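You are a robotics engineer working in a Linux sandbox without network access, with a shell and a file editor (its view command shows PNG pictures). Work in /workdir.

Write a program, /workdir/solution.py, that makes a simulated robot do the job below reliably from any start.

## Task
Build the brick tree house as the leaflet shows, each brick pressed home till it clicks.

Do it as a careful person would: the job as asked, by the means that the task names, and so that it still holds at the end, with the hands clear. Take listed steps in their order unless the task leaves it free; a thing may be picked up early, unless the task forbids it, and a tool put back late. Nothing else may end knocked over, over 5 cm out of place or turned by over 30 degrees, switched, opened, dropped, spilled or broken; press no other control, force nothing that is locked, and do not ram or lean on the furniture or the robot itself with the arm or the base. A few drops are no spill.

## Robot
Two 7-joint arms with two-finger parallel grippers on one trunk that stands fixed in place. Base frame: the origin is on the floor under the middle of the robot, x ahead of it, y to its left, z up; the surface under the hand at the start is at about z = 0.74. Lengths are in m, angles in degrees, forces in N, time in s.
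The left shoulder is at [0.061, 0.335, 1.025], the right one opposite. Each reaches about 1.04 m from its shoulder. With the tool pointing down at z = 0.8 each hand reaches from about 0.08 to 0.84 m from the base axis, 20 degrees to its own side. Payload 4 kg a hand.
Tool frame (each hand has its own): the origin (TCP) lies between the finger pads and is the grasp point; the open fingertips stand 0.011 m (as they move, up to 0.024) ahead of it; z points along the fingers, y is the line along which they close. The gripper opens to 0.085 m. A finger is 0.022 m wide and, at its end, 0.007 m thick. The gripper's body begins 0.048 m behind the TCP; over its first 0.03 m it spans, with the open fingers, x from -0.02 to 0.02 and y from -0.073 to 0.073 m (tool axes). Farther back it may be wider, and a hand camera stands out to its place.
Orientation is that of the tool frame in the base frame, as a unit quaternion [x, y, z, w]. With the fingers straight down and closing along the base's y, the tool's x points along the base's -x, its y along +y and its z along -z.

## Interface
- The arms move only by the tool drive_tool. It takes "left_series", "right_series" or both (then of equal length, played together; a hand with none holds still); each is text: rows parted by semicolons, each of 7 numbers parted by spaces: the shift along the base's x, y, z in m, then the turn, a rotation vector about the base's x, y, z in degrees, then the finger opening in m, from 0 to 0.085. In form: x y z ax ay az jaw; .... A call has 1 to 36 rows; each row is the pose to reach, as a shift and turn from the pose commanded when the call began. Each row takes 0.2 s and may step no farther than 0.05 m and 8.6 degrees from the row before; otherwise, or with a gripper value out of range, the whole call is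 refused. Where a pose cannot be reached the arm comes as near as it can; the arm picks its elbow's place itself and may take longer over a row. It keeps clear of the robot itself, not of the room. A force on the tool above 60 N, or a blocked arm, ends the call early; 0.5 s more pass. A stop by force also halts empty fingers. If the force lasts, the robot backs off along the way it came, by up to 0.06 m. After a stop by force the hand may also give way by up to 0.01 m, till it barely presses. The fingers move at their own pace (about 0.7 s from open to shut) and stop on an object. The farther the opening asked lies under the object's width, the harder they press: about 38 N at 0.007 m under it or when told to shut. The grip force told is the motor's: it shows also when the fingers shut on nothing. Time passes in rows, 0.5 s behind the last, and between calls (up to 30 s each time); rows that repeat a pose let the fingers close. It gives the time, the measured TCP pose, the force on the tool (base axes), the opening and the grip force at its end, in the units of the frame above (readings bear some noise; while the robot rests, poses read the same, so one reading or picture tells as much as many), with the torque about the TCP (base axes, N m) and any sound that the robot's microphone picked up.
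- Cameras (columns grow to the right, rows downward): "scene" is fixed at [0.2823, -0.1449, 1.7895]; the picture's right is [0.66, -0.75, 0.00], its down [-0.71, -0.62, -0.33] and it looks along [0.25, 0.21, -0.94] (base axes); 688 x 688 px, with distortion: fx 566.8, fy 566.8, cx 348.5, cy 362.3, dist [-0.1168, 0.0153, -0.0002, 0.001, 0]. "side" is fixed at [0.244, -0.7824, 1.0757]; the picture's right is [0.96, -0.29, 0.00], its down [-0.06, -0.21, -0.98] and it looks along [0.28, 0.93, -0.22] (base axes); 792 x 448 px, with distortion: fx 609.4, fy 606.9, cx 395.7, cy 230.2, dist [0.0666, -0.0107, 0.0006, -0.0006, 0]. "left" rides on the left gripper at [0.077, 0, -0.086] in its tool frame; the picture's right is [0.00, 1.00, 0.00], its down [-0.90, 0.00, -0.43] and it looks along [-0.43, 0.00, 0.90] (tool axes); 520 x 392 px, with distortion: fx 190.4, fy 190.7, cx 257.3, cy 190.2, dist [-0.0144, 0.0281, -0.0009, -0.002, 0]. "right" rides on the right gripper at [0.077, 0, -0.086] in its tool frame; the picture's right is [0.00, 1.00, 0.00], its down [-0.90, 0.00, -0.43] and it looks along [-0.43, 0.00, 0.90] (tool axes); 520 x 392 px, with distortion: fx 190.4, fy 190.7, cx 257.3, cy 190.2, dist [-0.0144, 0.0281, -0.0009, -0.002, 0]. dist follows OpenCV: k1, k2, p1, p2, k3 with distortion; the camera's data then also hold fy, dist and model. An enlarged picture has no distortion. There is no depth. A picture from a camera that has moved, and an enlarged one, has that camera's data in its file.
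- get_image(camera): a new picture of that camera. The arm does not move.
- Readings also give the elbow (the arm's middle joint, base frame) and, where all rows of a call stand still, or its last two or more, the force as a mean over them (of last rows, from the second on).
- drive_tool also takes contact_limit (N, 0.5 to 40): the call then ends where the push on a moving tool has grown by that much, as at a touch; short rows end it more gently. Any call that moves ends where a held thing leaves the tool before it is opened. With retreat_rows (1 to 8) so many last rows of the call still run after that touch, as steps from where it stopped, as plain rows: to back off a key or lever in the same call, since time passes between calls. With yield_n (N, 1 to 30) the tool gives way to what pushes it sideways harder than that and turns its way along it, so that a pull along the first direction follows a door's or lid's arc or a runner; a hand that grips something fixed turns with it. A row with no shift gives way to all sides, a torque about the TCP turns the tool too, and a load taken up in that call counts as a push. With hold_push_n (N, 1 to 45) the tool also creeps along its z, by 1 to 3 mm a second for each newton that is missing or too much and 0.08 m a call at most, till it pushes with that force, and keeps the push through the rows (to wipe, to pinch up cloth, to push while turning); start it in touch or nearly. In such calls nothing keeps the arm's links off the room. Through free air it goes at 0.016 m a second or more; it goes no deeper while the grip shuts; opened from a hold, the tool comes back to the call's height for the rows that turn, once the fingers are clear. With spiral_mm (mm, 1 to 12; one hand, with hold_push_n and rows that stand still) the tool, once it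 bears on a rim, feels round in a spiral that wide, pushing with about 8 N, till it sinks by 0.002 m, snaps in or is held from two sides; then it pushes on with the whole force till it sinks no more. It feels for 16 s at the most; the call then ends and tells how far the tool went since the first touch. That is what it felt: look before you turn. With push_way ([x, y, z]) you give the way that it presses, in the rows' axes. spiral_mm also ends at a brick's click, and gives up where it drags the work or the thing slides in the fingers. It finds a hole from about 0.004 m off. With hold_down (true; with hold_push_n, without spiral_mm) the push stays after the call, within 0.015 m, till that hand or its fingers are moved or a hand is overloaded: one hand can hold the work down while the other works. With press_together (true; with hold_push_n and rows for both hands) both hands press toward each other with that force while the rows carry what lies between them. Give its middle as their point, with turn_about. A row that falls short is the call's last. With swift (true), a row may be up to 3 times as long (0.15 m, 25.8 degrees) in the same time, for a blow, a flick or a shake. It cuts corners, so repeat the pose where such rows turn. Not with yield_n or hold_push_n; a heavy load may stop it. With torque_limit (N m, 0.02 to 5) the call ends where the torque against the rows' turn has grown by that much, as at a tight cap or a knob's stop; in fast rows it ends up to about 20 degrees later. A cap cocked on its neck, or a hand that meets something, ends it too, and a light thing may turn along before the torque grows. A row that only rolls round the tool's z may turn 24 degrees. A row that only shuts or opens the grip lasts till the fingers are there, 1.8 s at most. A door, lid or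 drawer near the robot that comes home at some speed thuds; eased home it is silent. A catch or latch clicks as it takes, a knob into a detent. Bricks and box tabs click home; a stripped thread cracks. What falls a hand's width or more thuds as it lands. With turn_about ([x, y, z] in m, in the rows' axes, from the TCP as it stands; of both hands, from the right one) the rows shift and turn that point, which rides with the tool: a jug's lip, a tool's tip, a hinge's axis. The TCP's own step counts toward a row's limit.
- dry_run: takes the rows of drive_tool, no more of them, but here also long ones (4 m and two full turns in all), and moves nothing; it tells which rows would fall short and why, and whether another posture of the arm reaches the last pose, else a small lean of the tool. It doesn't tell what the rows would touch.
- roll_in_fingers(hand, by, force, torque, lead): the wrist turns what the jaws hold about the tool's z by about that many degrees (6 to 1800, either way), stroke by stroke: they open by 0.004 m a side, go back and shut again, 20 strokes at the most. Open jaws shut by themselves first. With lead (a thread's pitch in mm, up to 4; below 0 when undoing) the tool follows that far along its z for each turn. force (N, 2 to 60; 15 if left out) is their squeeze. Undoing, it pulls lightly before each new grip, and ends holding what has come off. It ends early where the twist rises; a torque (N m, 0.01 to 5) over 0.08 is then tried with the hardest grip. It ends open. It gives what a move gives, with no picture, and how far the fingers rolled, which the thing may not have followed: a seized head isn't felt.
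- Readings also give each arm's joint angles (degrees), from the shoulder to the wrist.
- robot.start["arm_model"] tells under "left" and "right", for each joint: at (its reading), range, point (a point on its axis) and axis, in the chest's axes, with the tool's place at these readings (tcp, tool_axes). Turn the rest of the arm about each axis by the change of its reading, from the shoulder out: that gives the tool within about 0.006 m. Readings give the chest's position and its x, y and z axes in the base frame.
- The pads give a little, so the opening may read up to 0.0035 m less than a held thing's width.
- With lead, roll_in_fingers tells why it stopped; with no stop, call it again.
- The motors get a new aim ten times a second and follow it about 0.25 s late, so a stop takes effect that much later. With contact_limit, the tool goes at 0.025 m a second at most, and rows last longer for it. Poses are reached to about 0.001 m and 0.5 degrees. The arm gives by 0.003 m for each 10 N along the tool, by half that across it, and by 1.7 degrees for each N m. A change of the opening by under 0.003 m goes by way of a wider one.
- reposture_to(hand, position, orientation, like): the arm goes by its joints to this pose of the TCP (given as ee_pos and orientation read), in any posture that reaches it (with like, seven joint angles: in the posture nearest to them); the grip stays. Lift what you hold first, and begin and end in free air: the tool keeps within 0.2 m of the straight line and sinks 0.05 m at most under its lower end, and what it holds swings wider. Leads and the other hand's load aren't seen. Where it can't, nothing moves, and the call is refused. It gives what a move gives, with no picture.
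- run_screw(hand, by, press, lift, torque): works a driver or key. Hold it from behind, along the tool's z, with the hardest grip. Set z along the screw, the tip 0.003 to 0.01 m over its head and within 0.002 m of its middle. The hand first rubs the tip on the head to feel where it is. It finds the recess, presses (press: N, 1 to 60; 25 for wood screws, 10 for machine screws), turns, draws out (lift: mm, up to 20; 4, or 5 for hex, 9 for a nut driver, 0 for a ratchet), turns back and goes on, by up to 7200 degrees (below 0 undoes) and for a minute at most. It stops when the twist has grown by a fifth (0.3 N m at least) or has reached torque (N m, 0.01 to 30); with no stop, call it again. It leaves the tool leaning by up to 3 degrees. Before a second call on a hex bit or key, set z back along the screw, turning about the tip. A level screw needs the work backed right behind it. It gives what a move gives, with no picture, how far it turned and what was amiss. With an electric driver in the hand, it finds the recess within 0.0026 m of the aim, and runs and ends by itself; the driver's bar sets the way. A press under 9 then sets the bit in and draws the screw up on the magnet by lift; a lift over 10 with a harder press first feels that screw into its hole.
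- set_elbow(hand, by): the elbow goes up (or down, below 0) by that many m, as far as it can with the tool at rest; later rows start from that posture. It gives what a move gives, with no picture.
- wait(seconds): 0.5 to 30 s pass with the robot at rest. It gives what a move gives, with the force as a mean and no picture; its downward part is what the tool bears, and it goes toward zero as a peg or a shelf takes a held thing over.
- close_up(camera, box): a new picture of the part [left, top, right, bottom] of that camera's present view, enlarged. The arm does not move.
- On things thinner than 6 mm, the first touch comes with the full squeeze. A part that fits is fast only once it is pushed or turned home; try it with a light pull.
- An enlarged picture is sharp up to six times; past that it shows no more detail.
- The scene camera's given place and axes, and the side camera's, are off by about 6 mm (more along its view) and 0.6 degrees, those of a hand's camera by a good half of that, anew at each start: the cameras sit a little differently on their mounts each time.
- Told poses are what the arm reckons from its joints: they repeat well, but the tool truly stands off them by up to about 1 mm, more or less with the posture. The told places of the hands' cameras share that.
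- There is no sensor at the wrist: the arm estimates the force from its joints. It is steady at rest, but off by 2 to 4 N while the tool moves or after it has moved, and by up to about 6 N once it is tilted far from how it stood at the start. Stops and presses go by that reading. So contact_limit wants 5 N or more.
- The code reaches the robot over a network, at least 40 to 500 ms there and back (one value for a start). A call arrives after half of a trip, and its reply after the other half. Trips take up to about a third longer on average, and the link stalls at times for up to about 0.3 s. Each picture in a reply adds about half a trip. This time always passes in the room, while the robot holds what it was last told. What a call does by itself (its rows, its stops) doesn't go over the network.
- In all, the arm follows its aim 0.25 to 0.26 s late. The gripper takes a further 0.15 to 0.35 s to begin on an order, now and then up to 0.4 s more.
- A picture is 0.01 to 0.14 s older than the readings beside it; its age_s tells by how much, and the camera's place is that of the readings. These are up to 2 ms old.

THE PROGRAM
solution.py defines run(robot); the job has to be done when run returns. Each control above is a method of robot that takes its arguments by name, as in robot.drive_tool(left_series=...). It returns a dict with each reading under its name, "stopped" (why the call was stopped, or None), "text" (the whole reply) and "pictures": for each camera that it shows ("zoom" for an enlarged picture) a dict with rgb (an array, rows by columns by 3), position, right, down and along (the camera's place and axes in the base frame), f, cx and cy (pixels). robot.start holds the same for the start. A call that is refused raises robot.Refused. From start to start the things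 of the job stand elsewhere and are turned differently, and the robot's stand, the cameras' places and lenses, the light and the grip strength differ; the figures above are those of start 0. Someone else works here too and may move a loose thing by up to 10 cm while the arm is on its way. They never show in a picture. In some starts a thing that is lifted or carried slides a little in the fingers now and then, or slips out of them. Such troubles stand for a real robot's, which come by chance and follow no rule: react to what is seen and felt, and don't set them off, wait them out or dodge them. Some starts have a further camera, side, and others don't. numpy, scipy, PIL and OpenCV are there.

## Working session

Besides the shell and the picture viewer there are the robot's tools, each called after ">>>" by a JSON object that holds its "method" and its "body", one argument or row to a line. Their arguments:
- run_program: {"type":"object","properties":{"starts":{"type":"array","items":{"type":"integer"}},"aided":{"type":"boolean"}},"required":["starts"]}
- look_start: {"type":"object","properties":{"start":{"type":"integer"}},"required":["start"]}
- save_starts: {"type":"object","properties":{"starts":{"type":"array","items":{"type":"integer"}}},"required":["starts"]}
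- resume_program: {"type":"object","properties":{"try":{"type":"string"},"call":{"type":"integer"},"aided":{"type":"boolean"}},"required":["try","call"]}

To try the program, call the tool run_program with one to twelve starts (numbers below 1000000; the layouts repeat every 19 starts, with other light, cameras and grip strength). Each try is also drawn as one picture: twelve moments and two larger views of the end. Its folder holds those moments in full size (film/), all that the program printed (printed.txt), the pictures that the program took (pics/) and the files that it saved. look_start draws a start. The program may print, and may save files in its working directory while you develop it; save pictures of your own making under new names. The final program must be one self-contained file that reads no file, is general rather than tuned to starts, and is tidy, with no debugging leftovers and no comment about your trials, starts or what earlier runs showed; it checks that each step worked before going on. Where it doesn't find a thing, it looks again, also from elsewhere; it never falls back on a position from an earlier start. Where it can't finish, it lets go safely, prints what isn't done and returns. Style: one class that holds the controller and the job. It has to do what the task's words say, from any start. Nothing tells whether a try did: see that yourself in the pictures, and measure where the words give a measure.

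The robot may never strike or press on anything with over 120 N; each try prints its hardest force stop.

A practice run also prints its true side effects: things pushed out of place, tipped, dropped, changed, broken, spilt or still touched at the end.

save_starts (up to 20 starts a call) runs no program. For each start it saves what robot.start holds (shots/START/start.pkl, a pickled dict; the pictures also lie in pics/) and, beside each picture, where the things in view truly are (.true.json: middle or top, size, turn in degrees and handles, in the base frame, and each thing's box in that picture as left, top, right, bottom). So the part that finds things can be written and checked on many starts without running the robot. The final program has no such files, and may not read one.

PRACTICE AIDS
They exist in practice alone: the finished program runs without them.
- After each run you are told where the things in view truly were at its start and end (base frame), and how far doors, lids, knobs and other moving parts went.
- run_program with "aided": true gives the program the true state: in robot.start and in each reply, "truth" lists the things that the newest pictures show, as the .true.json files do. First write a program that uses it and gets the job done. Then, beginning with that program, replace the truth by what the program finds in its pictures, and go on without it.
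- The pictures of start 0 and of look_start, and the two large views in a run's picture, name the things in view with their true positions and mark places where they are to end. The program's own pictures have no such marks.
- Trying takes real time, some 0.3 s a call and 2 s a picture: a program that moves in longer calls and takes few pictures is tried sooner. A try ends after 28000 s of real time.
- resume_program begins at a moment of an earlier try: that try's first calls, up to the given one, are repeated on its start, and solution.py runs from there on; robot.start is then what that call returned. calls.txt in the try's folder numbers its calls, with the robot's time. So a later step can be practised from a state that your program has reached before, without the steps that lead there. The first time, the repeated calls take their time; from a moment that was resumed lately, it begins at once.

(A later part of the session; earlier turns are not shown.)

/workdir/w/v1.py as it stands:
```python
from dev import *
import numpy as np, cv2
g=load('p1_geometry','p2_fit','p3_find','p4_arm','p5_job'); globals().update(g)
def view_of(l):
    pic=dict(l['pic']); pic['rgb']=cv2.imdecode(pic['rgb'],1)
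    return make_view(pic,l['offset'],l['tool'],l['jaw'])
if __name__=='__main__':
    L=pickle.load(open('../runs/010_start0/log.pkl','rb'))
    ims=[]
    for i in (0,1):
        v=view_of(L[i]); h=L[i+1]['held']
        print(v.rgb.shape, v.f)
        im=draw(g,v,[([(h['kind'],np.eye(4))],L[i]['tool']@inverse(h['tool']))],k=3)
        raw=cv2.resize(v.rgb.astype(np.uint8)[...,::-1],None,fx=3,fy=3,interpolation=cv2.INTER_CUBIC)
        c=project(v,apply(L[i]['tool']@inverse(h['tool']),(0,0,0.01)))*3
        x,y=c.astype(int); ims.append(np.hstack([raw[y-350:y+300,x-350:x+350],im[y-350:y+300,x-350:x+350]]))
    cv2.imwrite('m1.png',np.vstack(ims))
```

>>> {"method": "run_program", "body": {
  "starts": [813522,264063,255045,517705],
  "aided": true
}}

```text
start 813522: the program ran to its end; ended at 1414 s after 832 calls; force stops 0; side effects: none; picture: runs/039_start813522/film.png
truly, at the start (base frame, m): green base plate middle [0.707, 0.233, 0.756], turned 6.0 degrees; brown two-by-two brick middle [0.499, 0.383, 0.763], turned -157.0 degrees; brown two-by-two brick middle [0.487, 0.183, 0.763], turned -40.0 degrees; brown two-by-two brick middle [0.524, -0.186, 0.763], turned 43.0 degrees; brown two-by-two brick middle [0.68, 0.338, 0.763], turned 154.0 degrees; orange two-by-eight building plate middle [0.624, -0.259, 0.756], turned -166.0 degrees; red two-by-four brick middle [0.476, 0.005, 0.763], turned 51.0 degrees; brown two-by-two brick middle [0.741, 0.562, 0.763], turned -177.0 degrees; yellow two-by-two brick middle [0.545, 0.442, 0.763], turned -95.0 degrees; red two-by-two brick middle [0.74, 0.13, 0.763], turned 15.0 degrees; brown two-by-two brick middle [0.669, 0.541, 0.763], turned 48.0 degrees; blue two-by-two sloped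 brick middle [0.641, 0.399, 0.763], turned 0.0 degrees; blue two-by-two sloped brick middle [0.458, 0.101, 0.757], turned 88.0 degrees; green two-by-six brick middle [0.533, 0.301, 0.763], turned 55.0 degrees; light green two-by-four brick middle [0.586, 0.089, 0.763], turned -92.0 degrees; green two-by-two brick middle [0.779, -0.13, 0.763], turned 130.0 degrees
truly, at the end (base frame, m): green base plate middle [0.651, 0.233, 0.756], turned 5.0 degrees; brown two-by-two brick middle [0.603, 0.229, 0.788], turned -175.0 degrees; brown two-by-two brick middle [0.603, 0.229, 0.769], turned 5.0 degrees; brown two-by-two brick middle [0.698, 0.238, 0.833], turned -84.0 degrees; brown two-by-two brick middle [0.698, 0.238, 0.788], turned -175.0 degrees; orange two-by-eight building plate middle [0.651, 0.233, 0.801], turned -175.0 degrees; red two-by-four brick middle [0.619, 0.23, 0.814], turned -175.0 degrees; brown two-by-two brick middle [0.698, 0.238, 0.814], turned -174.0 degrees; yellow two-by-two brick middle [0.603, 0.229, 0.833], turned -85.0 degrees; red two-by-two brick middle [0.635, 0.232, 0.833], turned 5.0 degrees; brown two-by-two brick middle [0.698, 0.238, 0.769], turned 96.0 degrees; blue two-by-two sloped brick middle [0.603, 0.229, 0.852], turned -175.0 degrees; blue two-by-two sloped brick middle [0.635, 0.232, 0.852], turned 5.0 degrees; green two-by-six brick middle [0.699, 0.238, 0.852], turned 6.0 degrees; light green two-by-four brick middle [0.699, 0.238, 0.872], turned 6.0 degrees; green two-by-two brick middle [0.699, 0.238, 0.891], turned -174.0 degrees
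Trying again: the brown 2x2 is not between the fingers.
Trying again: the brown 2x2 is not between the fingers.
Trying again: the red 2x4 is not between the fingers.
Trying again: the brown 2x2 is not between the fingers.
Trying again: the yellow 2x2 is not between the fingers.
Trying again: the brown 2x2 is not between the fingers.
Trying again: the blue slope is not between the fingers.
Trying again: the blue slope is not between the fingers.
Trying again: the green 2x6 is not between the fingers.
Trying again: the light green 2x4 is not between the fingers.
Trying again: the green 2x2 is not between the fingers.
The tree house is built, and every part has clicked home.
real 1916 cpu 253 sim 1414 pics 143 calls 832

start 264063: the program ran to its end; ended at 1722 s after 940 calls; force stops 0; side effects: none; picture: runs/039_start264063/film.png
truly, at the start (base frame, m): green base plate middle [0.54, 0.252, 0.756], turned 4.0 degrees; brown two-by-two brick middle [0.733, 0.566, 0.763], turned -52.0 degrees; brown two-by-two brick middle [0.748, 0.258, 0.763], turned -56.0 degrees; brown two-by-two brick middle [0.704, -0.243, 0.763], turned -16.0 degrees; brown two-by-two brick middle [0.829, 0.206, 0.763], turned 75.0 degrees; orange two-by-eight building plate middle [0.617, -0.264, 0.756], turned -97.0 degrees; red two-by-four brick middle [0.477, -0.036, 0.761], turned -50.0 degrees; brown two-by-two brick middle [0.461, 0.115, 0.752], turned 5.0 degrees; yellow two-by-two brick middle [0.713, 0.353, 0.763], turned -13.0 degrees; red two-by-two brick middle [0.765, -0.064, 0.763], turned 96.0 degrees; brown two-by-two brick middle [0.566, 0.54, 0.763], turned -101.0 degrees; blue two-by-two sloped brick middle [0.493, 0.369, 0.763], turned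 -120.0 degrees; blue two-by-two sloped brick middle [0.684, -0.16, 0.763], turned 161.0 degrees; green two-by-six brick middle [0.734, 0.088, 0.763], turned -34.0 degrees; light green two-by-four brick middle [0.542, 0.098, 0.763], turned 126.0 degrees; green two-by-two brick middle [0.617, 0.027, 0.763], turned -28.0 degrees
truly, at the end (base frame, m): green base plate middle [0.586, 0.246, 0.756], turned 4.0 degrees; brown two-by-two brick middle [0.634, 0.249, 0.833], turned -86.0 degrees; brown two-by-two brick middle [0.538, 0.242, 0.788], turned -86.0 degrees; brown two-by-two brick middle [0.634, 0.249, 0.814], turned -176.0 degrees; brown two-by-two brick middle [0.634, 0.249, 0.788], turned 94.0 degrees; orange two-by-eight building plate middle [0.586, 0.246, 0.801], turned 4.0 degrees; red two-by-four brick middle [0.554, 0.243, 0.814], turned 4.0 degrees; brown two-by-two brick middle [0.634, 0.249, 0.769], turned 94.0 degrees; yellow two-by-two brick middle [0.538, 0.242, 0.833], turned -176.0 degrees; red two-by-two brick middle [0.57, 0.245, 0.833], turned -176.0 degrees; brown two-by-two brick middle [0.538, 0.242, 0.769], turned 94.0 degrees; blue two-by-two sloped brick middle [0.547, 0.366, 0.763], turned 29.0 degrees; blue two-by-two sloped brick middle [0.684, -0.16, 0.763], turned 161.0 degrees; green two-by-six brick middle [0.734, 0.088, 0.763], turned -34.0 degrees; light green two-by-four brick middle [0.542, 0.098, 0.763], turned 126.0 degrees; green two-by-two brick middle [0.617, 0.027, 0.763], turned -28.0 degrees
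Trying again: the brown 2x2 is not between the fingers.
Trying again: the brown 2x2 is not between the fingers.
Trying again: the brown 2x2 is not between the fingers.
Trying again: the red 2x4 is not between the fingers.
Trying again: the brown 2x2 is not between the fingers.
Trying again: the yellow 2x2 is not between the fingers.
Trying again: the brown 2x2 is not between the fingers.
Trying again: the brown 2x2 is not between the fingers.
Trying again: the blue slope is not between the fingers.
Stopped: the next step doesn't succeed. Parts not built in: blue slope, blue slope, green 2x6, light green 2x4, green 2x2. Parts not clicked home: 0.
real 2341 cpu 436 sim 1722 pics 152 calls 940

start 255045: the program ran to its end; ended at 1716 s after 1021 calls; force stops 0; side effects: none; picture: runs/039_start255045/film.png
truly, at the start (base frame, m): green base plate middle [0.634, 0.162, 0.756], turned -175.0 degrees; brown two-by-two brick middle [0.472, 0.34, 0.759], turned -55.0 degrees; brown two-by-two brick middle [0.621, 0.582, 0.763], turned 106.0 degrees; brown two-by-two brick middle [0.753, -0.178, 0.763], turned -30.0 degrees; brown two-by-two brick middle [0.833, 0.189, 0.763], turned -82.0 degrees; orange two-by-eight building plate middle [0.545, -0.194, 0.756], turned 103.0 degrees; red two-by-four brick middle [0.673, -0.189, 0.763], turned -166.0 degrees; brown two-by-two brick middle [0.463, 0.191, 0.752], turned -7.0 degrees; yellow two-by-two brick middle [0.472, 0.25, 0.759], turned 118.0 degrees; red two-by-two brick middle [0.713, -0.022, 0.763], turned -159.0 degrees; brown two-by-two brick middle [0.543, 0.322, 0.763], turned 64.0 degrees; blue two-by-two sloped brick middle [0.698, 0.529, 0.763], turned -71.0 degrees;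 blue two-by-two sloped brick middle [0.723, -0.277, 0.763], turned -50.0 degrees; green two-by-six brick middle [0.49, 0.415, 0.763], turned 147.0 degrees; light green two-by-four brick middle [0.785, 0.068, 0.763], turned -158.0 degrees; green two-by-two brick middle [0.668, 0.253, 0.763], turned 122.0 degrees
truly, at the end (base frame, m): green base plate middle [0.631, 0.164, 0.756], turned -174.0 degrees; brown two-by-two brick middle [0.679, 0.169, 0.814], turned -84.0 degrees; brown two-by-two brick middle [0.679, 0.169, 0.769], turned -174.0 degrees; brown two-by-two brick middle [0.679, 0.169, 0.788], turned -84.0 degrees; brown two-by-two brick middle [0.679, 0.169, 0.833], turned -174.0 degrees; orange two-by-eight building plate middle [0.631, 0.164, 0.801], turned 6.0 degrees; red two-by-four brick middle [0.599, 0.161, 0.814], turned -175.0 degrees; brown two-by-two brick middle [0.583, 0.159, 0.788], turned 96.0 degrees; yellow two-by-two brick middle [0.583, 0.159, 0.833], turned 5.0 degrees; red two-by-two brick middle [0.615, 0.162, 0.833], turned -85.0 degrees; brown two-by-two brick middle [0.583, 0.159, 0.769], turned 96.0 degrees; blue two-by-two sloped brick middle [0.583, 0.159, 0.852], turned -174.0 degrees; blue two-by-two sloped brick middle [0.615, 0.162, 0.852], turned 6.0 degrees; green two-by-six brick middle [0.679, 0.169, 0.853], turned -175.0 degrees; light green two-by-four brick middle [0.657, 0.059, 0.763], turned -179.0 degrees; green two-by-two brick middle [0.671, 0.27, 0.763], turned 127.0 degrees
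Trying again: the brown 2x2 is not between the fingers.
Trying again: the brown 2x2 is not between the fingers.
Trying again: the brown 2x2 is not between the fingers.
Trying again: the brown 2x2 is not between the fingers.
Trying again: the orange 2x8 is not between the fingers.
Trying again: the red 2x4 is not between the fingers.
Trying again: the brown 2x2 is not between the fingers.
Trying again: the brown 2x2 is not between the fingers.
Trying again: the yellow 2x2 is not between the fingers.
Trying again: the brown 2x2 is not between the fingers.
Trying again: the blue slope is not between the fingers.
Trying again: the blue slope is not between the fingers.
Trying again: the green 2x6 is not between the fingers.
Trying again: the light green 2x4 is not between the fingers.
Stopped: the next step doesn't succeed. Parts not built in: light green 2x4, green 2x2. Parts not clicked home: 0.
real 2350 cpu 360 sim 1716 pics 173 calls 1021

start 517705: the program ran to its end; ended at 1723 s after 888 calls; force stops 0; side effects: none; picture: runs/039_start517705/film.png
truly, at the start (base frame, m): green base plate middle [0.843, 0.024, 0.755], turned -137.0 degrees; brown two-by-two brick middle [0.469, 0.312, 0.758], turned -126.0 degrees; brown two-by-two brick middle [0.664, 0.574, 0.763], turned -114.0 degrees; brown two-by-two brick middle [0.704, 0.063, 0.763], turned 126.0 degrees; brown two-by-two brick middle [0.761, 0.222, 0.763], turned 26.0 degrees; orange two-by-eight building plate middle [0.718, -0.155, 0.756], turned -154.0 degrees; red two-by-four brick middle [0.497, 0.171, 0.763], turned -147.0 degrees; brown two-by-two brick middle [0.632, 0.16, 0.763], turned 89.0 degrees; yellow two-by-two brick middle [0.533, 0.534, 0.763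], turned 83.0 degrees; red two-by-two brick middle [0.611, -0.235, 0.763], turned -107.0 degrees; brown two-by-two brick middle [0.492, 0.448, 0.763], turned 81.0 degrees; blue two-by-two sloped brick middle [0.588, 0.228, 0.763], turned 155.0 degrees; blue two-by-two sloped brick middle [0.595, -0.162, 0.763], turned 83.0 degrees; green two-by-six brick middle [0.797, 0.574, 0.763], turned -98.0 degrees; light green two-by-four brick middle [0.61, 0.099, 0.763], turned 85.0 degrees; green two-by-two brick middle [0.487, -0.152, 0.763], turned 114.0 degrees
truly, at the end (base frame, m): green base plate middle [0.594, 0.033, 0.756], turned -140.0 degrees; brown two-by-two brick middle [0.631, 0.064, 0.814], turned -50.0 degrees; brown two-by-two brick middle [0.631, 0.064, 0.833], turned -50.0 degrees; brown two-by-two brick middle [0.631, 0.064, 0.769], turned 129.0 degrees; brown two-by-two brick middle [0.631, 0.064, 0.788], turned -140.0 degrees; orange two-by-eight building plate middle [0.594, 0.033, 0.801], turned -140.0 degrees; red two-by-four brick middle [0.569, 0.013, 0.814], turned -140.0 degrees; brown two-by-two brick middle [0.557, 0.003, 0.788], turned -140.0 degrees; yellow two-by-two brick middle [0.557, 0.003, 0.833], turned 130.0 degrees; red two-by-two brick middle [0.582, 0.023, 0.833], turned -140.0 degrees; brown two-by-two brick middle [0.557, 0.003, 0.769], turned 130.0 degrees; blue two-by-two sloped brick middle [0.557, 0.003, 0.852], turned -140.0 degrees; blue two-by-two sloped brick middle [0.582, 0.023, 0.852], turned 39.0 degrees; green two-by-six brick middle [0.712, 0.131, 0.763], turned -140.0 degrees; light green two-by-four brick middle [0.721, -0.252, 0.763], turned 40.0 degrees; green two-by-two brick middle [0.487, -0.152,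 0.763], turned 114.0 degrees
Trying again: the brown 2x2 is not between the fingers.
Trying again: the brown 2x2 is not between the fingers.
Trying again: the red 2x4 is not between the fingers.
Trying again: the brown 2x2 is not between the fingers.
Trying again: the yellow 2x2 is not between the fingers.
Trying again: the brown 2x2 is not between the fingers.
Trying again: the blue slope is not between the fingers.
Trying again: the blue slope is not between the fingers.
Trying again: the green 2x6 is not between the fingers.
Stopped: the next step doesn't succeed. Parts not built in: green 2x6, light green 2x4, green 2x2. Parts not clicked home: 0.
real 2307 cpu 375 sim 1723 pics 168 calls 888
```

```bash
cd /workdir/w; ls; python3 t16.py 039 2>&1 | head -80
```

```text
_e.py
a.txt
b.txt
bak
bak2
bak3
base.py
chk.py
collect.py
dev.py
e1.py
e10.py
e11.py
e12.py
e13.py
e14.py
e15.py
e2.py
e3.py
e4.py
e5.py
e6.py
e7.py
e8.py
e9.py
e_drop.py
e_drop2.py
e_fast.py
ed.py
ex.py
exp3.py
geo.pkl
leaf.py
leaf2.py
leaflet.png
m1.png
m2.png
m2.py
m3.png
m3.py
mk.sh
mk1.txt
mk2.txt
mock.py
mont.py
o1.txt
o2.txt
old_p2.py
old_p3.py
old_p4.py
p1_geometry.py
p2_fit.py
p3_find.py
p4_arm.py
p5_job.py
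st1.py
sum.sh
t1.py
t10.py
t11.py
t12.py
t13.py
t14.py
t15.py
t16.py
t17.py
t18.py
t19.py
t2.py
t3.py
t4.py
t5.py
t6.py
t7.py
t8.py
t9.py
trace.py
v1.py
v2.py
v3.py
v4.py
v5.py
v6.py
v7.py
v8.py
v9.py
== ../runs/039_start255045
1 brown 2x2 home [48.  0. 16.] truth [((52, -10, 21), 0)] pics 26 1 dt 6 [685 158 771] tilt0 yaw7 m0.65 left  []
3 brown 2x2 home [48.  0. 35.] truth [((11, -2, 27), 90)] pics 41 6 dt 38 [581  49 761] tilt0 yaw-160 m0.60 []
5 red 2x4 home [-32.   0.  61.] truth [((-25, -8, 67), 0)] pics 67 2 dt 10 [612 152 816] tilt0 yaw6 m0.68 left  []
6 brown 2x2 home [48.  0. 61.] truth [((64, 68, 17), 145), ((41, -71, 13), 180)] pics 75 8 dt 43 [641  48 765] tilt180 yaw-135 m0.60 []
7 yellow 2x2 home [-48.   0.  80.] truth [((-51, 3, 86), 1)] pics 96 1 dt 5 [584 161 835] tilt0 yaw3 m0.79 left  []
9 brown 2x2 home [48.  0. 80.] truth [] pics 112 6 dt 34 [704 348 767] tilt90 yaw0 m0.60 []
10 blue slope home [-48.   0.  99.] truth [((-45, 3, 105), 1)] pics 129 1 dt 5 [585 164 855] tilt0 yaw-169 m0.76 le []
11 blue slope home [-16.   0.  99.] truth [((22, 73, 14), 90)] pics 137 9 dt 71 [584 309 769] tilt53 yaw-100 m0.60 []
12 green 2x6 home [48.  0. 99.] truth [] pics 152 6 dt 34 [704 388 765] tilt180 yaw14 m0.60 []
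13 light green 2x4 home [ 48.   0. 118.] truth [] pics 170 3 dt None  []
== ../runs/039_start264063
1 brown 2x2 home [48.  0. 16.] truth [((71, -28, 21), 0)] pics 22 5 dt 23 [660 223 771] tilt0 yaw-179 m0.77 le []
3 brown 2x2 home [48.  0. 35.] truth [] pics 38 3 dt 16 [635 252 792] tilt0 yaw5 m0.52 left  []
5 red 2x4 home [-32.   0.  61.] truth [((-43, 10, 67), 0)] pics 56 7 dt 67 [543 252 816] tilt0 yaw-179 m0.80 le ["[543 253 816] tilt0 yaw-179 m0.77'] 29s"]
6 brown 2x2 home [48.  0. 61.] truth [((54, -7, 66), 1)] pics 71 1 dt 5 [641 242 816] tilt1 yaw6 m0.66 left  []
7 yellow 2x2 home [-48.   0.  80.] truth [((-46, -70, 16), 128)] pics 78 7 dt 38 [623 128 767] tilt90 yaw-40 m0.60 []
9 brown 2x2 home [48.  0. 80.] truth [((14, 18, 71), 67)] pics 115 3 dt 15 [639 243 829] tilt9 yaw4 m0.45 left  []
Traceback (most recent call last):
  File "/workdir/w/t16.py", line 13, in <module>
    e=L[pics[0]]; b=e['built']; kind=LEAFLET[b][0]; P=e['plate']; tr={}
        ~~~~^^^
IndexError: list index out of range
```

```bash
cd /workdir/w; cat p5_job.py
```

```text
# ---------------------------------------------------------------- the controller and the job

HOVER = 0.030
LEAD_IN = 0.0033  # a part that has found its studs rests so far above its place till it is pressed
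FLUSH = 0.0018  # a part that is seen no higher than this above its place is down on it
MAX_TROUBLES = 8
PATIENCE = 3000  # s after which the job is given up
FULL_PRESS = 40
SWERVE = 0.22  # an arm that presses down gives way outward by this share of what it gives upward
SEARCH_SPOTS = [(0.57, 0.01), (0.74, 0.01), (0.74, -0.24), (0.57, -0.24),
                (0.57, 0.26), (0.74, 0.26), (0.74, 0.51), (0.57, 0.51)]


class TreeHouseBuilder:
    """Drives the arms, keeps a map of the parts and builds the leaflet's model part by part.

    A step that goes wrong raises RuntimeError; the job then frees the hand and looks again.
    """

    def __init__(self, robot):
        self.robot, self.readings = robot, robot.start
        self.lens = {hand: robot.start["pictures"][hand] for hand in SIDES}
        self.mount = {hand: inverse(self.tool(hand)) @ camera_of(self.lens[hand]) for hand in SIDES}
        self.offset = {hand: np.zeros(3) for hand in SIDES}
        self.aim = {hand: self.tool(hand) for hand in SIDES}
        self.jaw = dict.fromkeys(SIDES, WIDE)
        self.hand = None
        self.goal = None
        self.avoid = []
        self.held = None
        self.board = None
        self.plate = None
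        self.loose = []
        self.leads = []
        self.lane = np.zeros((0, 3))
        self.ready = False
        self.built = 0
        self.joints = 0
        self.joints_before = 0
        self.broken_off = False
        self.overlooked = 0

    # ------------------------------------------------------------ moving

    def tool(self, hand):
        return pose(self.readings[f"{hand}_ee_pos"], Rotation.from_quat(self.readings[f"{hand}_orientation"]).as_matrix())

    def note(self, readings):
        """Keep the readings of a move, and count the joints: a click makes one, a pop undoes one."""
        self.readings, heard = readings, readings.get("heard", "")
        self.joints += heard.count("click") - heard.count("pop")

    def series(self, path):
        """Some poses of the working hand, as the argument of drive_tool or dry_run."""
        aim, turn, rows = self.aim[self.hand], np.zeros(3), []
        for tool in path:
            short = turn_of(tool @ inverse(aim))
            ways = np.array([short, short - 360 * unit(short)])
            turn = ways[np.linalg.norm(ways - turn, axis=1).argmin()]
            rows.append((*(tool - aim)[:3, 3], *turn, self.jaw[self.hand]))
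        return {f"{self.hand}_series": ";".join(" ".join(f"{value:.5f}" for value in row) for row in rows)}

    def drive(self, path, **options):
        """Send the working hand through some poses; gives the reason if it was stopped."""
        hand = self.hand
        for first in range(0, len(path), 22):
            rows = path[first:first + 22]
            self.note(self.robot.drive_tool(**self.series(rows), **options))
            stopped = self.readings["stopped"]
            self.aim[hand] = self.tool(hand) if stopped else rows[-1]
            if self.held and abs(self.readings[f"{hand}_grip_width"] - self.held.width) > 0.004:
                raise RuntimeError(f"the {self.held.kind} is not between the fingers")
            if stopped:
                return stopped
        return None

    def path_to(self, *goals, step=0.045):
        hand = self.hand
        return path_through(hand, [self.aim[hand], *goals], step, np.array(self.readings[f"{hand}_elbow"]))

    def move(self, *goals, step=0.045, **options):
        """Go through free air, and make up for it where the tool ends up off the last goal."""
        self.goal = goals[-1]
        for _ in range(3):
            stopped = self.drive(self.path_to(*goals, step=step) + [goals[-1]], **options)
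            if stopped and "left the tool" in stopped:
                continue
            if stopped:
                raise RuntimeError(f"the {self.hand} hand met something")
            distance, angle = apart(self.tool(self.hand), goals[-1])
            if distance < 0.002 and angle < 1.2:
                return
            self.aim[self.hand], goals = self.tool(self.hand), goals[-1:]
        raise RuntimeError(f"the {self.hand} hand falls short")

    def set_jaw(self, opening):
        self.jaw[self.hand] = min(opening, WIDE)
        self.drive([self.aim[self.hand]])

    def rise(self, height):
        self.move(drawn_in(self.hand, shifted(self.aim[self.hand], height * UP)), step=0.02)

    def room(self, tool, obstacles):
        """The least gap between the working hand with its load and the things round it."""
        opening = self.held.width if self.held else self.jaw[self.hand]
        room, corners = gap(hand_boxes(opening), tool, obstacles), apply(tool, hand_corners(opening))
        if self.held:
            solid, frame = shape(self.held.kind), tool @ inverse(self.held.tool)
            room, corners = min(room, gap(solid.box[None], frame, obstacles)), np.r_[corners, apply(frame, solid.body)]
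        if self.board is None:
            return room
        return min(room, corners[:, 2].min() - BOARD - 0.01, 0.03 - intrusion(self.board, corners))

    def route(self, goal):
        """The way up, across and down to a pose, as low as the things on the way allow."""
        ends, obstacles, routes = (self.aim[self.hand], goal), self.obstacles(), []
        funnels = [(end, self.room(end, obstacles)) for end in ends]

        def spare(tool):
            wanted = min(room + np.dot(apart(tool, end), (0.4, 0.0005)) for end, room in funnels)
            return self.room(tool, obstacles) - min(wanted, 0.022)

        for height in (0, *np.arange(BOARD + 0.08, BOARD + 0.27, 0.03)):
            goals = [drawn_in(self.hand, shifted(end, (height - end[2, 3]) * UP))
                     for end in ends if end[2, 3] < height] + [goal]
            routes.append((min(spare(tool) for tool in self.path_to(*goals, step=0.02)), goals))
            if routes[-1][0] > -0.002:
                break
        return max(routes, key=lambda route: round(route[0], 3))[1]

    def arrives(self, goals):
        """Whether the arm, as it stands, would get to the last of some poses."""
        path = self.path_to(*goals)
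        path = path[::-1][::1 + len(path) // 37][::-1]
        return f" {len(path)} (row" not in self.robot.dry_run(**self.series(path))["text"]

    def unwind(self):
        """Lift the hand and take the arm to its rest by its joints, out of whatever posture it is in."""
        hand, rest = self.hand, rest_pose(self.hand)
        self.drive(self.path_to(drawn_in(hand, shifted(self.aim[hand], (rest - self.aim[hand])[2, 3] * UP))))
        self.note(self.robot.reposture_to(hand=hand, position=rest[:3, 3].tolist(), like=REST_JOINTS,
                                          orientation=Rotation.from_matrix(rest[:3, :3]).as_quat().tolist()))
        self.aim[hand] = self.tool(hand)

    def travel(self, goal):
        """Go to a pose round the things in the way."""
        self.goal, goals = goal, self.route(goal)
        if not self.arrives(goals):
            self.unwind()
            goals = self.route(goal)
            if not self.arrives(goals):
                raise RuntimeError(f"the {self.hand} hand wouldn't get there")
        self.move(*goals)

    def effort(self, hand, tool):
        """The cost of a tool pose: the arm's strain, and more where this step has been tried in vain."""
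        return strain(hand, tool) + 2 * sum(side == hand and np.less(apart(tool, goal), (0.06, 25)).all()
                                            for side, goal in self.avoid)

    def park(self):
        """Take the working hand off to its own side."""
        if self.hand:
            self.travel(rest_pose(self.hand))
        self.hand = None

    def use(self, hand):
        if hand != self.hand:
            self.park()
            self.hand = hand

    # ------------------------------------------------------------ looking

    def structure(self):
        if self.plate is None:
            return []
        return [placed(kind, self.plate.pose @ place) for kind, place in assembly(self.built)]

    def in_hand(self):
        return [placed(self.held.kind, self.tool(self.hand) @ inverse(self.held.tool))] if self.held else []

    def forget(self, part):
        self.loose = [other for other in self.loose if other is not part]

    def obstacles(self, but=None):
        return skin_of(self.structure() + [part for part in self.loose if part is not but])

    def picture(self, point, span):
        """An enlarged picture from the working hand that shows so many m round a point."""
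        hand, lens = self.hand, self.lens[self.hand]
        local = apply(inverse(self.tool(hand) @ self.mount[hand]), point)
        size = np.array(lens["rgb"].shape[1::-1])
        half = size / 2 / np.clip(size[1] * local[2] / lens["f"] / span, 1.05, 6)
        middle = np.clip(lens["f"] * local[:2] / local[2] + (lens["cx"], lens["cy"]), half, size - half)
        reply = self.robot.close_up(camera=hand, box=np.r_[middle - half, middle + half].round(1).tolist())
        return make_view(reply["pictures"]["zoom"], self.offset[hand], self.tool(hand),
                         round(self.readings[f"{hand}_grip_width"], 3))

    def look_at(self, point, span, yaw=None, hand=None):
        """Bring a camera over a point, the higher the more it is to show, and take a picture."""
        point = np.asarray(point, float)
        nearest = min(SIDES, key=lambda side: range_of(side, point) - 0.06 * (side == self.hand))
        self.use(self.hand if self.held else hand or nearest)
        if not self.held:
            self.jaw[self.hand] = WIDE
        yaw = posture(self.hand, self.aim[self.hand]).yaw if yaw is None else yaw
        obstacles = self.obstacles()
        for farther in (0, 0.04, 0.08):
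            distance = span + farther
            for stance in stances(self.hand, point, yaw):
                tool = stance @ pose((0.06 - 0.3 * distance, 0, 0.086 - distance) if span < 0.2 else
                                     (-0.037, 0, 0.106 - distance))
                if self.effort(self.hand, tool) < 2 and self.room(tool, obstacles) > 0.02:
                    self.travel(tool)
                    return self.picture(point, span)
        raise RuntimeError("no camera gets near enough")

    def grounded(self, view, part):
        """Slide a part along the line of sight till it rests on the table or the board beneath it."""
        outline = apply(part.pose, shape(part.kind).outline)
        foot = centre_of(part) if lies_flat(part) else outline[outline[:, 2].argmin()]
        drop = outline[:, 2].min() - ground_under(self.board, foot)
        if drop < 0.011 and not (self.plate and part.kind != "base plate" and over(foot, self.plate, 0.004)):
            ray = centre_of(part) - view.camera[:3, 3]
            part.pose = shifted(part.pose, -drop * ray / ray[2])
        return part

    def in_play(self, point):
        """Whether a part can lie there: on or near the board, but not on the leaflet that stands behind it."""
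        x, y, _ = apply(inverse(self.board), point)
        return inside_board(self.board, point) > -0.12 and (y < -0.05 or x < BOARD_HALF[0] + 0.02)

    def absorb(self, view):
        """Bring the map of loose parts up to date with a picture; gives the parts seen whole in it."""
        structure, view.model = self.structure() + self.in_hand(), area_of(view, self.structure())
        blockers = solids_of(part for part in structure if part.kind != "base plate")
        found, patches = recognise(view, structure)
        found = [part for part in found if part.merit > 0.62 or lowest(part.kind, part.pose) < BOARD + 0.02]
        for part in list(self.loose):
            others = blockers + solids_of(other for other in self.loose if other is not part)
            if share_seen(view, part.kind, part.pose, others) > 0.9:
                found.append(levelled(view, sighting(view, part.kind, part.pose, others, 0.006), others))
                part.merit -= 0.05
                if part.merit < 0.4 or share_coloured(view, part) < 0.4:
                    self.forget(part)
        fresh = []
        for part in sorted(found, key=lambda part: -part.merit - (part.kind == "base plate")):
            rivals = fresh + [other for other in self.loose if other.kind != part.kind and other.merit > part.merit]
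            if (part.merit > 0.5 and part.seen > 0.9 and self.in_play(centre_of(part))
                    and not any(same_place(part, other) for other in rivals)):
                fresh.append(self.grounded(view, part))
        self.loose = [part for part in self.loose if not any(same_place(part, other) for other in fresh)] + fresh
        for part in fresh:
            if part.kind == "base plate":
                self.forget(part)
                self.plate = self.plate or part
        if self.plate:
            self.loose = [part for part in self.loose if not over(centre_of(part), self.plate, 0.004)
                          or lowest(part.kind, part.pose) > centre_of(self.plate)[2]]
        self.leads += [patch for patch in patches if 0.0003 < patch.area < 0.03 and self.in_play(patch.place)]
        return [part for part in self.loose if any(part is other for other in fresh)]

    def note_lost(self, kind, place):
        """Have the next search begin at the place where a part went missing."""
        self.leads.append(SimpleNamespace(colour=shape(kind).colour, area=np.inf, place=np.r_[place[:2], BOARD]))

    def missing(self):
        """The kinds of the parts still to be built in that the map doesn't hold."""
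        wanted = Counter(kind for kind, *_ in LEAFLET[self.built:]) - Counter(part.kind for part in self.loose)
        return ["base plate"] * (self.plate is None) + list(wanted.elements())

    def survey(self):
        """Look over the whole work area, to find the board and the parts."""
        views = [self.look_at((*spot, BOARD), 0.32, 0, "left" if spot[1] > 0.1 else "right") for spot in SEARCH_SPOTS]
        strength, board = find_board(views)
        if strength < 30:
            raise RuntimeError("the building board is not in sight")
        self.board = board
        for view in views:
            self.absorb(view)

    def search_model(self):
        """Look at the model from both sides for a missing part that may have fallen onto it."""
        frame, found = self.plate.pose, []
        middle = (*frame[:2, 3], (skin_of(self.structure())[:, 2].max() + BOARD) / 2)
        for point, side in product((apply(frame @ slot(self.built), 0.01 * UP), middle), (1, -1)):
            view = self.look_at(point, 0.199, np.degrees(np.arctan2(side * frame[1, 1], side * frame[0, 1])))
            self.absorb(view)
            for kind in set(self.missing()):
                found += fallen_onto(view, kind, self.fit_plate(view, frame).pose, self.built)
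< truncated lines 292-649 >
...eld.kind, np.eye(4))], tool @ pose((0, 0, slid), (0, pitch, 0)) @ inverse(held.tool),
                        slack, COARSE + FINE[-2:] if search else FINE[1:], solids_of(self.structure()), search)
                    for slid, pitch, search in guesses),
                   key=lambda found: found.score - np.dot(apart(found.pose, tool @ inverse(held.tool)), (10, 0.01)))
        if best.score < 0.45:
            raise RuntimeError(f"the held {held.kind} can't be made out")
        held.tool = inverse(best.pose) @ tool
        return placed(held.kind, best.pose)

    def gauge(self):
        """Measure the held part and the model in one picture; None where the model can't be made out.

        Gives the move that takes the part into its place, and how far it is beside and above its studs.
        """
        view = self.picture(apply(self.tool(self.hand), (0.01, 0, 0.035)), 0.10 + shape(self.held.kind).half[0])
        held = self.fit_held(view)
        plate = self.fit_plate(view, self.plate.pose, [held])
        if min(plate.rim, plate.score) < 0.45:
            return None
        self.plate.pose = plate.pose
        way = min(homes(self.built, plate.pose), key=lambda home: apart(home, held.pose)[1]) @ inverse(held.pose)
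        studs = apply(plate.pose, studs_under(self.built))
        gaps = (apply(inverse(way), studs) - studs) @ plate.pose[:3, :3]
        return SimpleNamespace(way=way, beside=np.linalg.norm(gaps[:, :2], axis=1).max(), above=gaps[:, 2])

    def align(self):
        """Hover over the held part's place till it is measured from there; gives the aim that seats it."""
        for _ in range(6):
            seat = self.seat_for(self.hand, self.built, self.held, self.plate.pose)
            if not seat or gap(hand_boxes(self.held.width), seat.tool, skin_of(self.structure())) < 0.0003:
                raise RuntimeError(f"the {self.held.kind} has to be gripped anew")
            self.travel(shifted(seat.tool, HOVER * UP))
            before, found = self.plate.pose, self.gauge()
            if not found or apart(before, self.plate.pose)[0] > 0.006:
                self.find_plate()
            elif found.beside < 0.005 and length(turn_of(found.way)) < 3:
                return found.way @ self.aim[self.hand]
        raise RuntimeError(f"the {self.held.kind} can't be lined up")

    def bearing_down(self, seat, depth):
        """The aim that bears straight down on the studs, by so much past their tops."""
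        outward = unit((seat[:3, 3] - shoulder(self.hand)) * (1, 1, 0))
        return shifted(seat, (STUD_HEIGHT - depth) * UP - SWERVE * max(depth, 0) * outward)

    def engage(self, seat):
        """Rest the held part lightly on its studs and shift it till it is in line; gives its aim then, or None.

        It comes down a little to the side on which no part of its layer stands yet.
        """
        hand, aside = self.hand, 0.002 * self.plate.pose[:3, 0]
        descent = self.path_to(shifted(seat, aside + 0.025 * UP), shifted(seat, aside + 0.008 * UP), step=0.005)
        if self.way_home() is None and self.drive(descent, contact_limit=8):
            return None
        for tries_left in (3, 2, 1, 0):
            self.drive(self.path_to(self.bearing_down(seat, -0.002))
                       + [self.bearing_down(seat, depth) for depth in (-0.002, -0.001, 0, 0.001, 0.002, 0.003)])
            if self.clicked():
                return seat
            height, found = self.tool(hand)[2, 3], self.gauge()
            resting = height > self.aim[hand][2, 3] + 0.0007
            if not found or found.beside > 0.005 or length(turn_of(found.way)) > 5:
                return seat if resting and not found else None
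            if resting and found.above.min() > STUD_HEIGHT + 0.0025:
                return None
            above = np.clip(found.above.mean(), LEAD_IN, STUD_HEIGHT if resting else 0.008)
            allowed = 0.002 if not tries_left else 0.001 if found.above.max() < LEAD_IN else 0.0006
            if resting and found.beside < allowed:
                return pose((*seat[:2, 3], height - above), seat[:3, :3])
            self.drive([shifted(self.aim[hand], (height + 0.003 - self.aim[hand][2, 3]) * UP)])
            seat = found.way @ seat
            seat[2, 3] = height - above
        return None

    def press(self, seat, step):
        """Bear down ever harder, with the tool kept level, till a click, a slip or full force; then ease off.

        Gives whether the step's part has sunk. One that a firm push doesn't sink is jammed, and pressed no harder.
        """
        hand, joints, level, aim = self.hand, self.joints, self.tool(self.hand), seat
        for depth in np.arange(0.007, 0.05, 0.004):
            aim = pose(seat[:3, 3], (level @ inverse(self.tool(hand)) @ aim)[:3, :3])
            stopped = self.drive(self.path_to(self.bearing_down(aim, depth), step=0.002))
            sunk = (seat - self.tool(hand))[2, 3]
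            enough = self.readings[f"{hand}_force"][2] > (FULL_PRESS if sunk > -0.002 else firm_push(step))
            if stopped or enough or self.joints > joints or sunk > 0.004:
                break
        self.drive(self.path_to(shifted(seat, -(sunk + 0.002) * UP), step=0.008))
        return sunk > -0.002 or self.joints > joints

    def tamp(self, step):
        """Press the part of a step home with the shut fingers of the nearer arm, which is the stiffer."""
        solid, obstacles = shape(LEAFLET[step][0]), self.obstacles()
        top = apply(self.plate.pose @ slot(step), (*solid.studs.mean(0) / 2, solid.height + STUD_HEIGHT))
        self.use(min(SIDES, key=lambda side: range_of(side, top)))
        for seat in map(on_tips, stances(self.hand, top, posture(self.hand, self.aim[self.hand]).yaw)):
            above = shifted(seat, 0.02 * UP)
            if strain(self.hand, above) < np.inf and gap(hand_boxes(0), shifted(seat, 0.006 * UP), obstacles) > 0.005:
                break
        else:
            raise RuntimeError(f"no hand gets at the {LEAFLET[step][0]}")
        self.set_jaw(0)
        self.travel(above)
        self.drive(self.path_to(self.bearing_down(seat, 0.002), step=0.003))
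        self.press(seat, step)
        self.rise(0.035)

    def look_at_place(self):
        """Look for the present step's part at or close to its place; gives it, or None."""
        kind, place, best = LEAFLET[self.built][0], slot(self.built), None
        for turn in (0, 120, -120):
            part = placed(kind, shifted(self.plate.pose @ place, STUD_HEIGHT * UP))
            self.loose.append(part)
            try:
                view = self.look_at(centre_of(part), 0.13 + shape(kind).half[0],
                                    posture(self.hand, self.aim[self.hand]).yaw + turn, self.hand)
                plate = self.fit_plate(view, self.plate.pose)
            finally:
                self.forget(part)
            if min(plate.score, plate.rim) > 0.45:
                self.plate.pose = plate.pose
                part = near_home(view, kind, plate.pose @ place, solids_of(self.structure()))
                best = part if part.merit > (best.merit if best else 0.45) else best
                if part.merit > 0.55:
                    break
        return best

    def seat(self):
        """Put the held part into the model. Once pressed it is never lifted, for the model would come along."""
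        self.broken_off = True
        for _ in range(3):
            way = self.way_home()
            seat = self.engage(self.align() if way is None else way @ self.aim[self.hand])
            if seat is not None:
                break
            self.rise(HOVER)
        else:
            raise RuntimeError(f"the {self.held.kind} doesn't find its studs")
        if not self.clicked() and not self.press(seat, self.built):
            self.drive([self.aim[self.hand]] * 2, hold_push_n=firm_push(self.built), spiral_mm=2, push_way=[0, 0, -1])
            self.aim[self.hand] = self.tool(self.hand)
        self.release(self.held.width + 0.014)
        self.settle(self.look_at_place())

    def clicked(self):
        return self.joints > self.joints_before

    def settle(self, part):
        """See that the part at the present step's place has clicked and sits flush, and tamp it till it does."""
        kind = LEAFLET[self.built][0]
        for tamps_left in (2, 1, 0):
            clicked, on_studs = self.clicked(), part and part.beside < 0.002
            flush = on_studs and part.above < (0.0027 if clicked else FLUSH)
            if clicked and (flush or not on_studs) or not tamps_left and (clicked or flush):
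                if not flush:
                    print(f"In doubt: the {kind} clicked but is not seen flush.")
                self.built, self.joints_before, self.broken_off = self.built + 1, self.joints, False
                return
            if not (tamps_left and on_studs and (clicked or part.above < LEAD_IN + 0.0004)):
                self.note_lost(kind, apply(self.plate.pose, slot(self.built)[:3, 3]))
                raise RuntimeError(f"the {kind} doesn't stand in its place")
            self.tamp(self.built)
            part = self.look_at_place()

    def take_up_again(self):
        """Go on with the part that a broken-off try has left at its place, if it has left one there."""
        part, self.broken_off = self.look_at_place(), False
        if part:
            self.loose = [other for other in self.loose if not same_place(part, other)]
            if self.clicked() or part.beside < 0.001 and part.above < FLUSH:
                return self.settle(part)
            self.loose.append(part)
            plan = self.plan_seating(part)
            if plan:
                self.take(plan)
                self.seat()
        return None

    def free_hand(self):
        """Set down what the working hand holds, or note where it was lost, and lift the hand clear."""
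        width = self.readings[f"{self.hand}_grip_width"]
        if self.held and width > self.jaw[self.hand] + 0.003 and self.way_home() is None:
            self.held.width = width
            self.rise(0.035)
            obstacles = self.obstacles()
            sites = self.free_sites(self.held.kind, self.aim[self.hand][:3, 3], self.hand, obstacles)
            for resting, _ in restings(self.held.kind):
                put = self.plan_putting(self.held.kind, self.hand, self.held, resting, sites, obstacles, False)
                if put:
                    return self.set_down(put)
        if self.held:
            self.note_lost(self.held.kind, self.aim[self.hand][:3, 3])
        return self.release(self.held.width + 0.016 if self.held else self.jaw[self.hand])

    # ------------------------------------------------------------ the job

    def advance(self):
        """Do the next thing: clear the base plate's way, slide it, bring a part to hand or build it in."""
        if self.broken_off:
            return self.take_up_again()
        self.take_stock()
        shift, kind = self.plate_shift(), LEAFLET[self.built][0]
        strays = [part for part in self.loose if over(centre_of(part), self.plate, 0.004)]
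        self.lane = np.zeros((0, 3))
        if shift is not None:
            strays += self.in_lane(self.plate, shift)
            self.lane = np.concatenate([skin_of([self.plate]) + step for step in np.linspace(0, shift, 5)])
            if not strays:
                self.drag(self.plate, shift)
                return self.find_plate()
        parts = strays or [part for part in self.loose if part.kind == kind]
        planner = self.plan_using if shift is None and all(part.kind == kind for part in parts) else self.plan_clearing
        plans = [self.plan_seating(part) for part in parts if planner == self.plan_using]
        plans = list(filter(None, plans)) or list(islice(filter(None, map(planner, parts)), 1))
        plan = min(plans, key=lambda plan: plan.cost, default=None)
        part = plan.part if plan else parts[0]
        hand = plan.hand if plan else min(SIDES, key=lambda side: range_of(side, centre_of(part)))
        part = self.inspect(part, hand, posture(hand, part.pose @ plan.grip.tool).yaw if plan else 0)
        plan = part and planner(part)
        if plan:
            self.take(plan)
            return self.set_down(plan.put) if plan.put else self.seat()
        if part:
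            self.drag(part, self.part_shift(part, hand))
        return None

    def persist(self, action, done):
        """Repeat an action till something is done; after a trouble, first free the hand."""
        troubles, shaken = 0, False
        for _ in range(30):
            try:
                if shaken and self.hand:
                    self.free_hand()
                shaken = False
                action()
            except (RuntimeError, self.robot.Refused) as trouble:
                print(f"Trying again: {trouble}.")
                self.avoid.append((self.hand, self.goal))
                troubles, shaken = troubles + 1, True
            if done() or troubles > MAX_TROUBLES or self.readings["clock"] > PATIENCE:
                break
        self.avoid = []
        if not done():
            raise LookupError("the next step doesn't succeed")

    def prepare(self):
        if self.board is None:
            for hand in SIDES:
                self.use(hand)
                with suppress(self.robot.Refused):
                    self.unwind()
            self.survey()
        for hand in SIDES:
            if not self.offset[hand].any():
                self.calibrate(hand)
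        self.take_stock()
        self.find_plate()
        self.ready = True

    def make_fast(self):
        """Press on the tops of the model while one of its joints has given no click or has popped open."""
        self.find_plate()
        for step in TOPS:
            if self.open_joints():
                self.tamp(step)
        if self.open_joints():
            raise LookupError("a joint gives no click")

    def open_joints(self):
        return max(self.built - self.joints, 0)

    def build(self):
        self.persist(self.prepare, lambda: self.ready)
        for step in range(len(LEAFLET)):
            self.persist(self.advance, lambda: self.built > step)
        if self.open_joints():
            self.persist(self.make_fast, lambda: not self.open_joints())

    def run(self):
        try:
            self.build()
            print("The tree house is built, and every part has clicked home.")
        except Exception as trouble:
            left = ", ".join(kind for kind, *_ in LEAFLET[self.built:]) or "none"
            print(f"Stopped: {trouble}. Parts not built in: {left}. Parts not clicked home: {self.open_joints()}.")
            with suppress(RuntimeError, self.robot.Refused):
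                self.free_hand()
        with suppress(RuntimeError, self.robot.Refused):
            self.park()


def run(robot):
    TreeHouseBuilder(robot).run()
```

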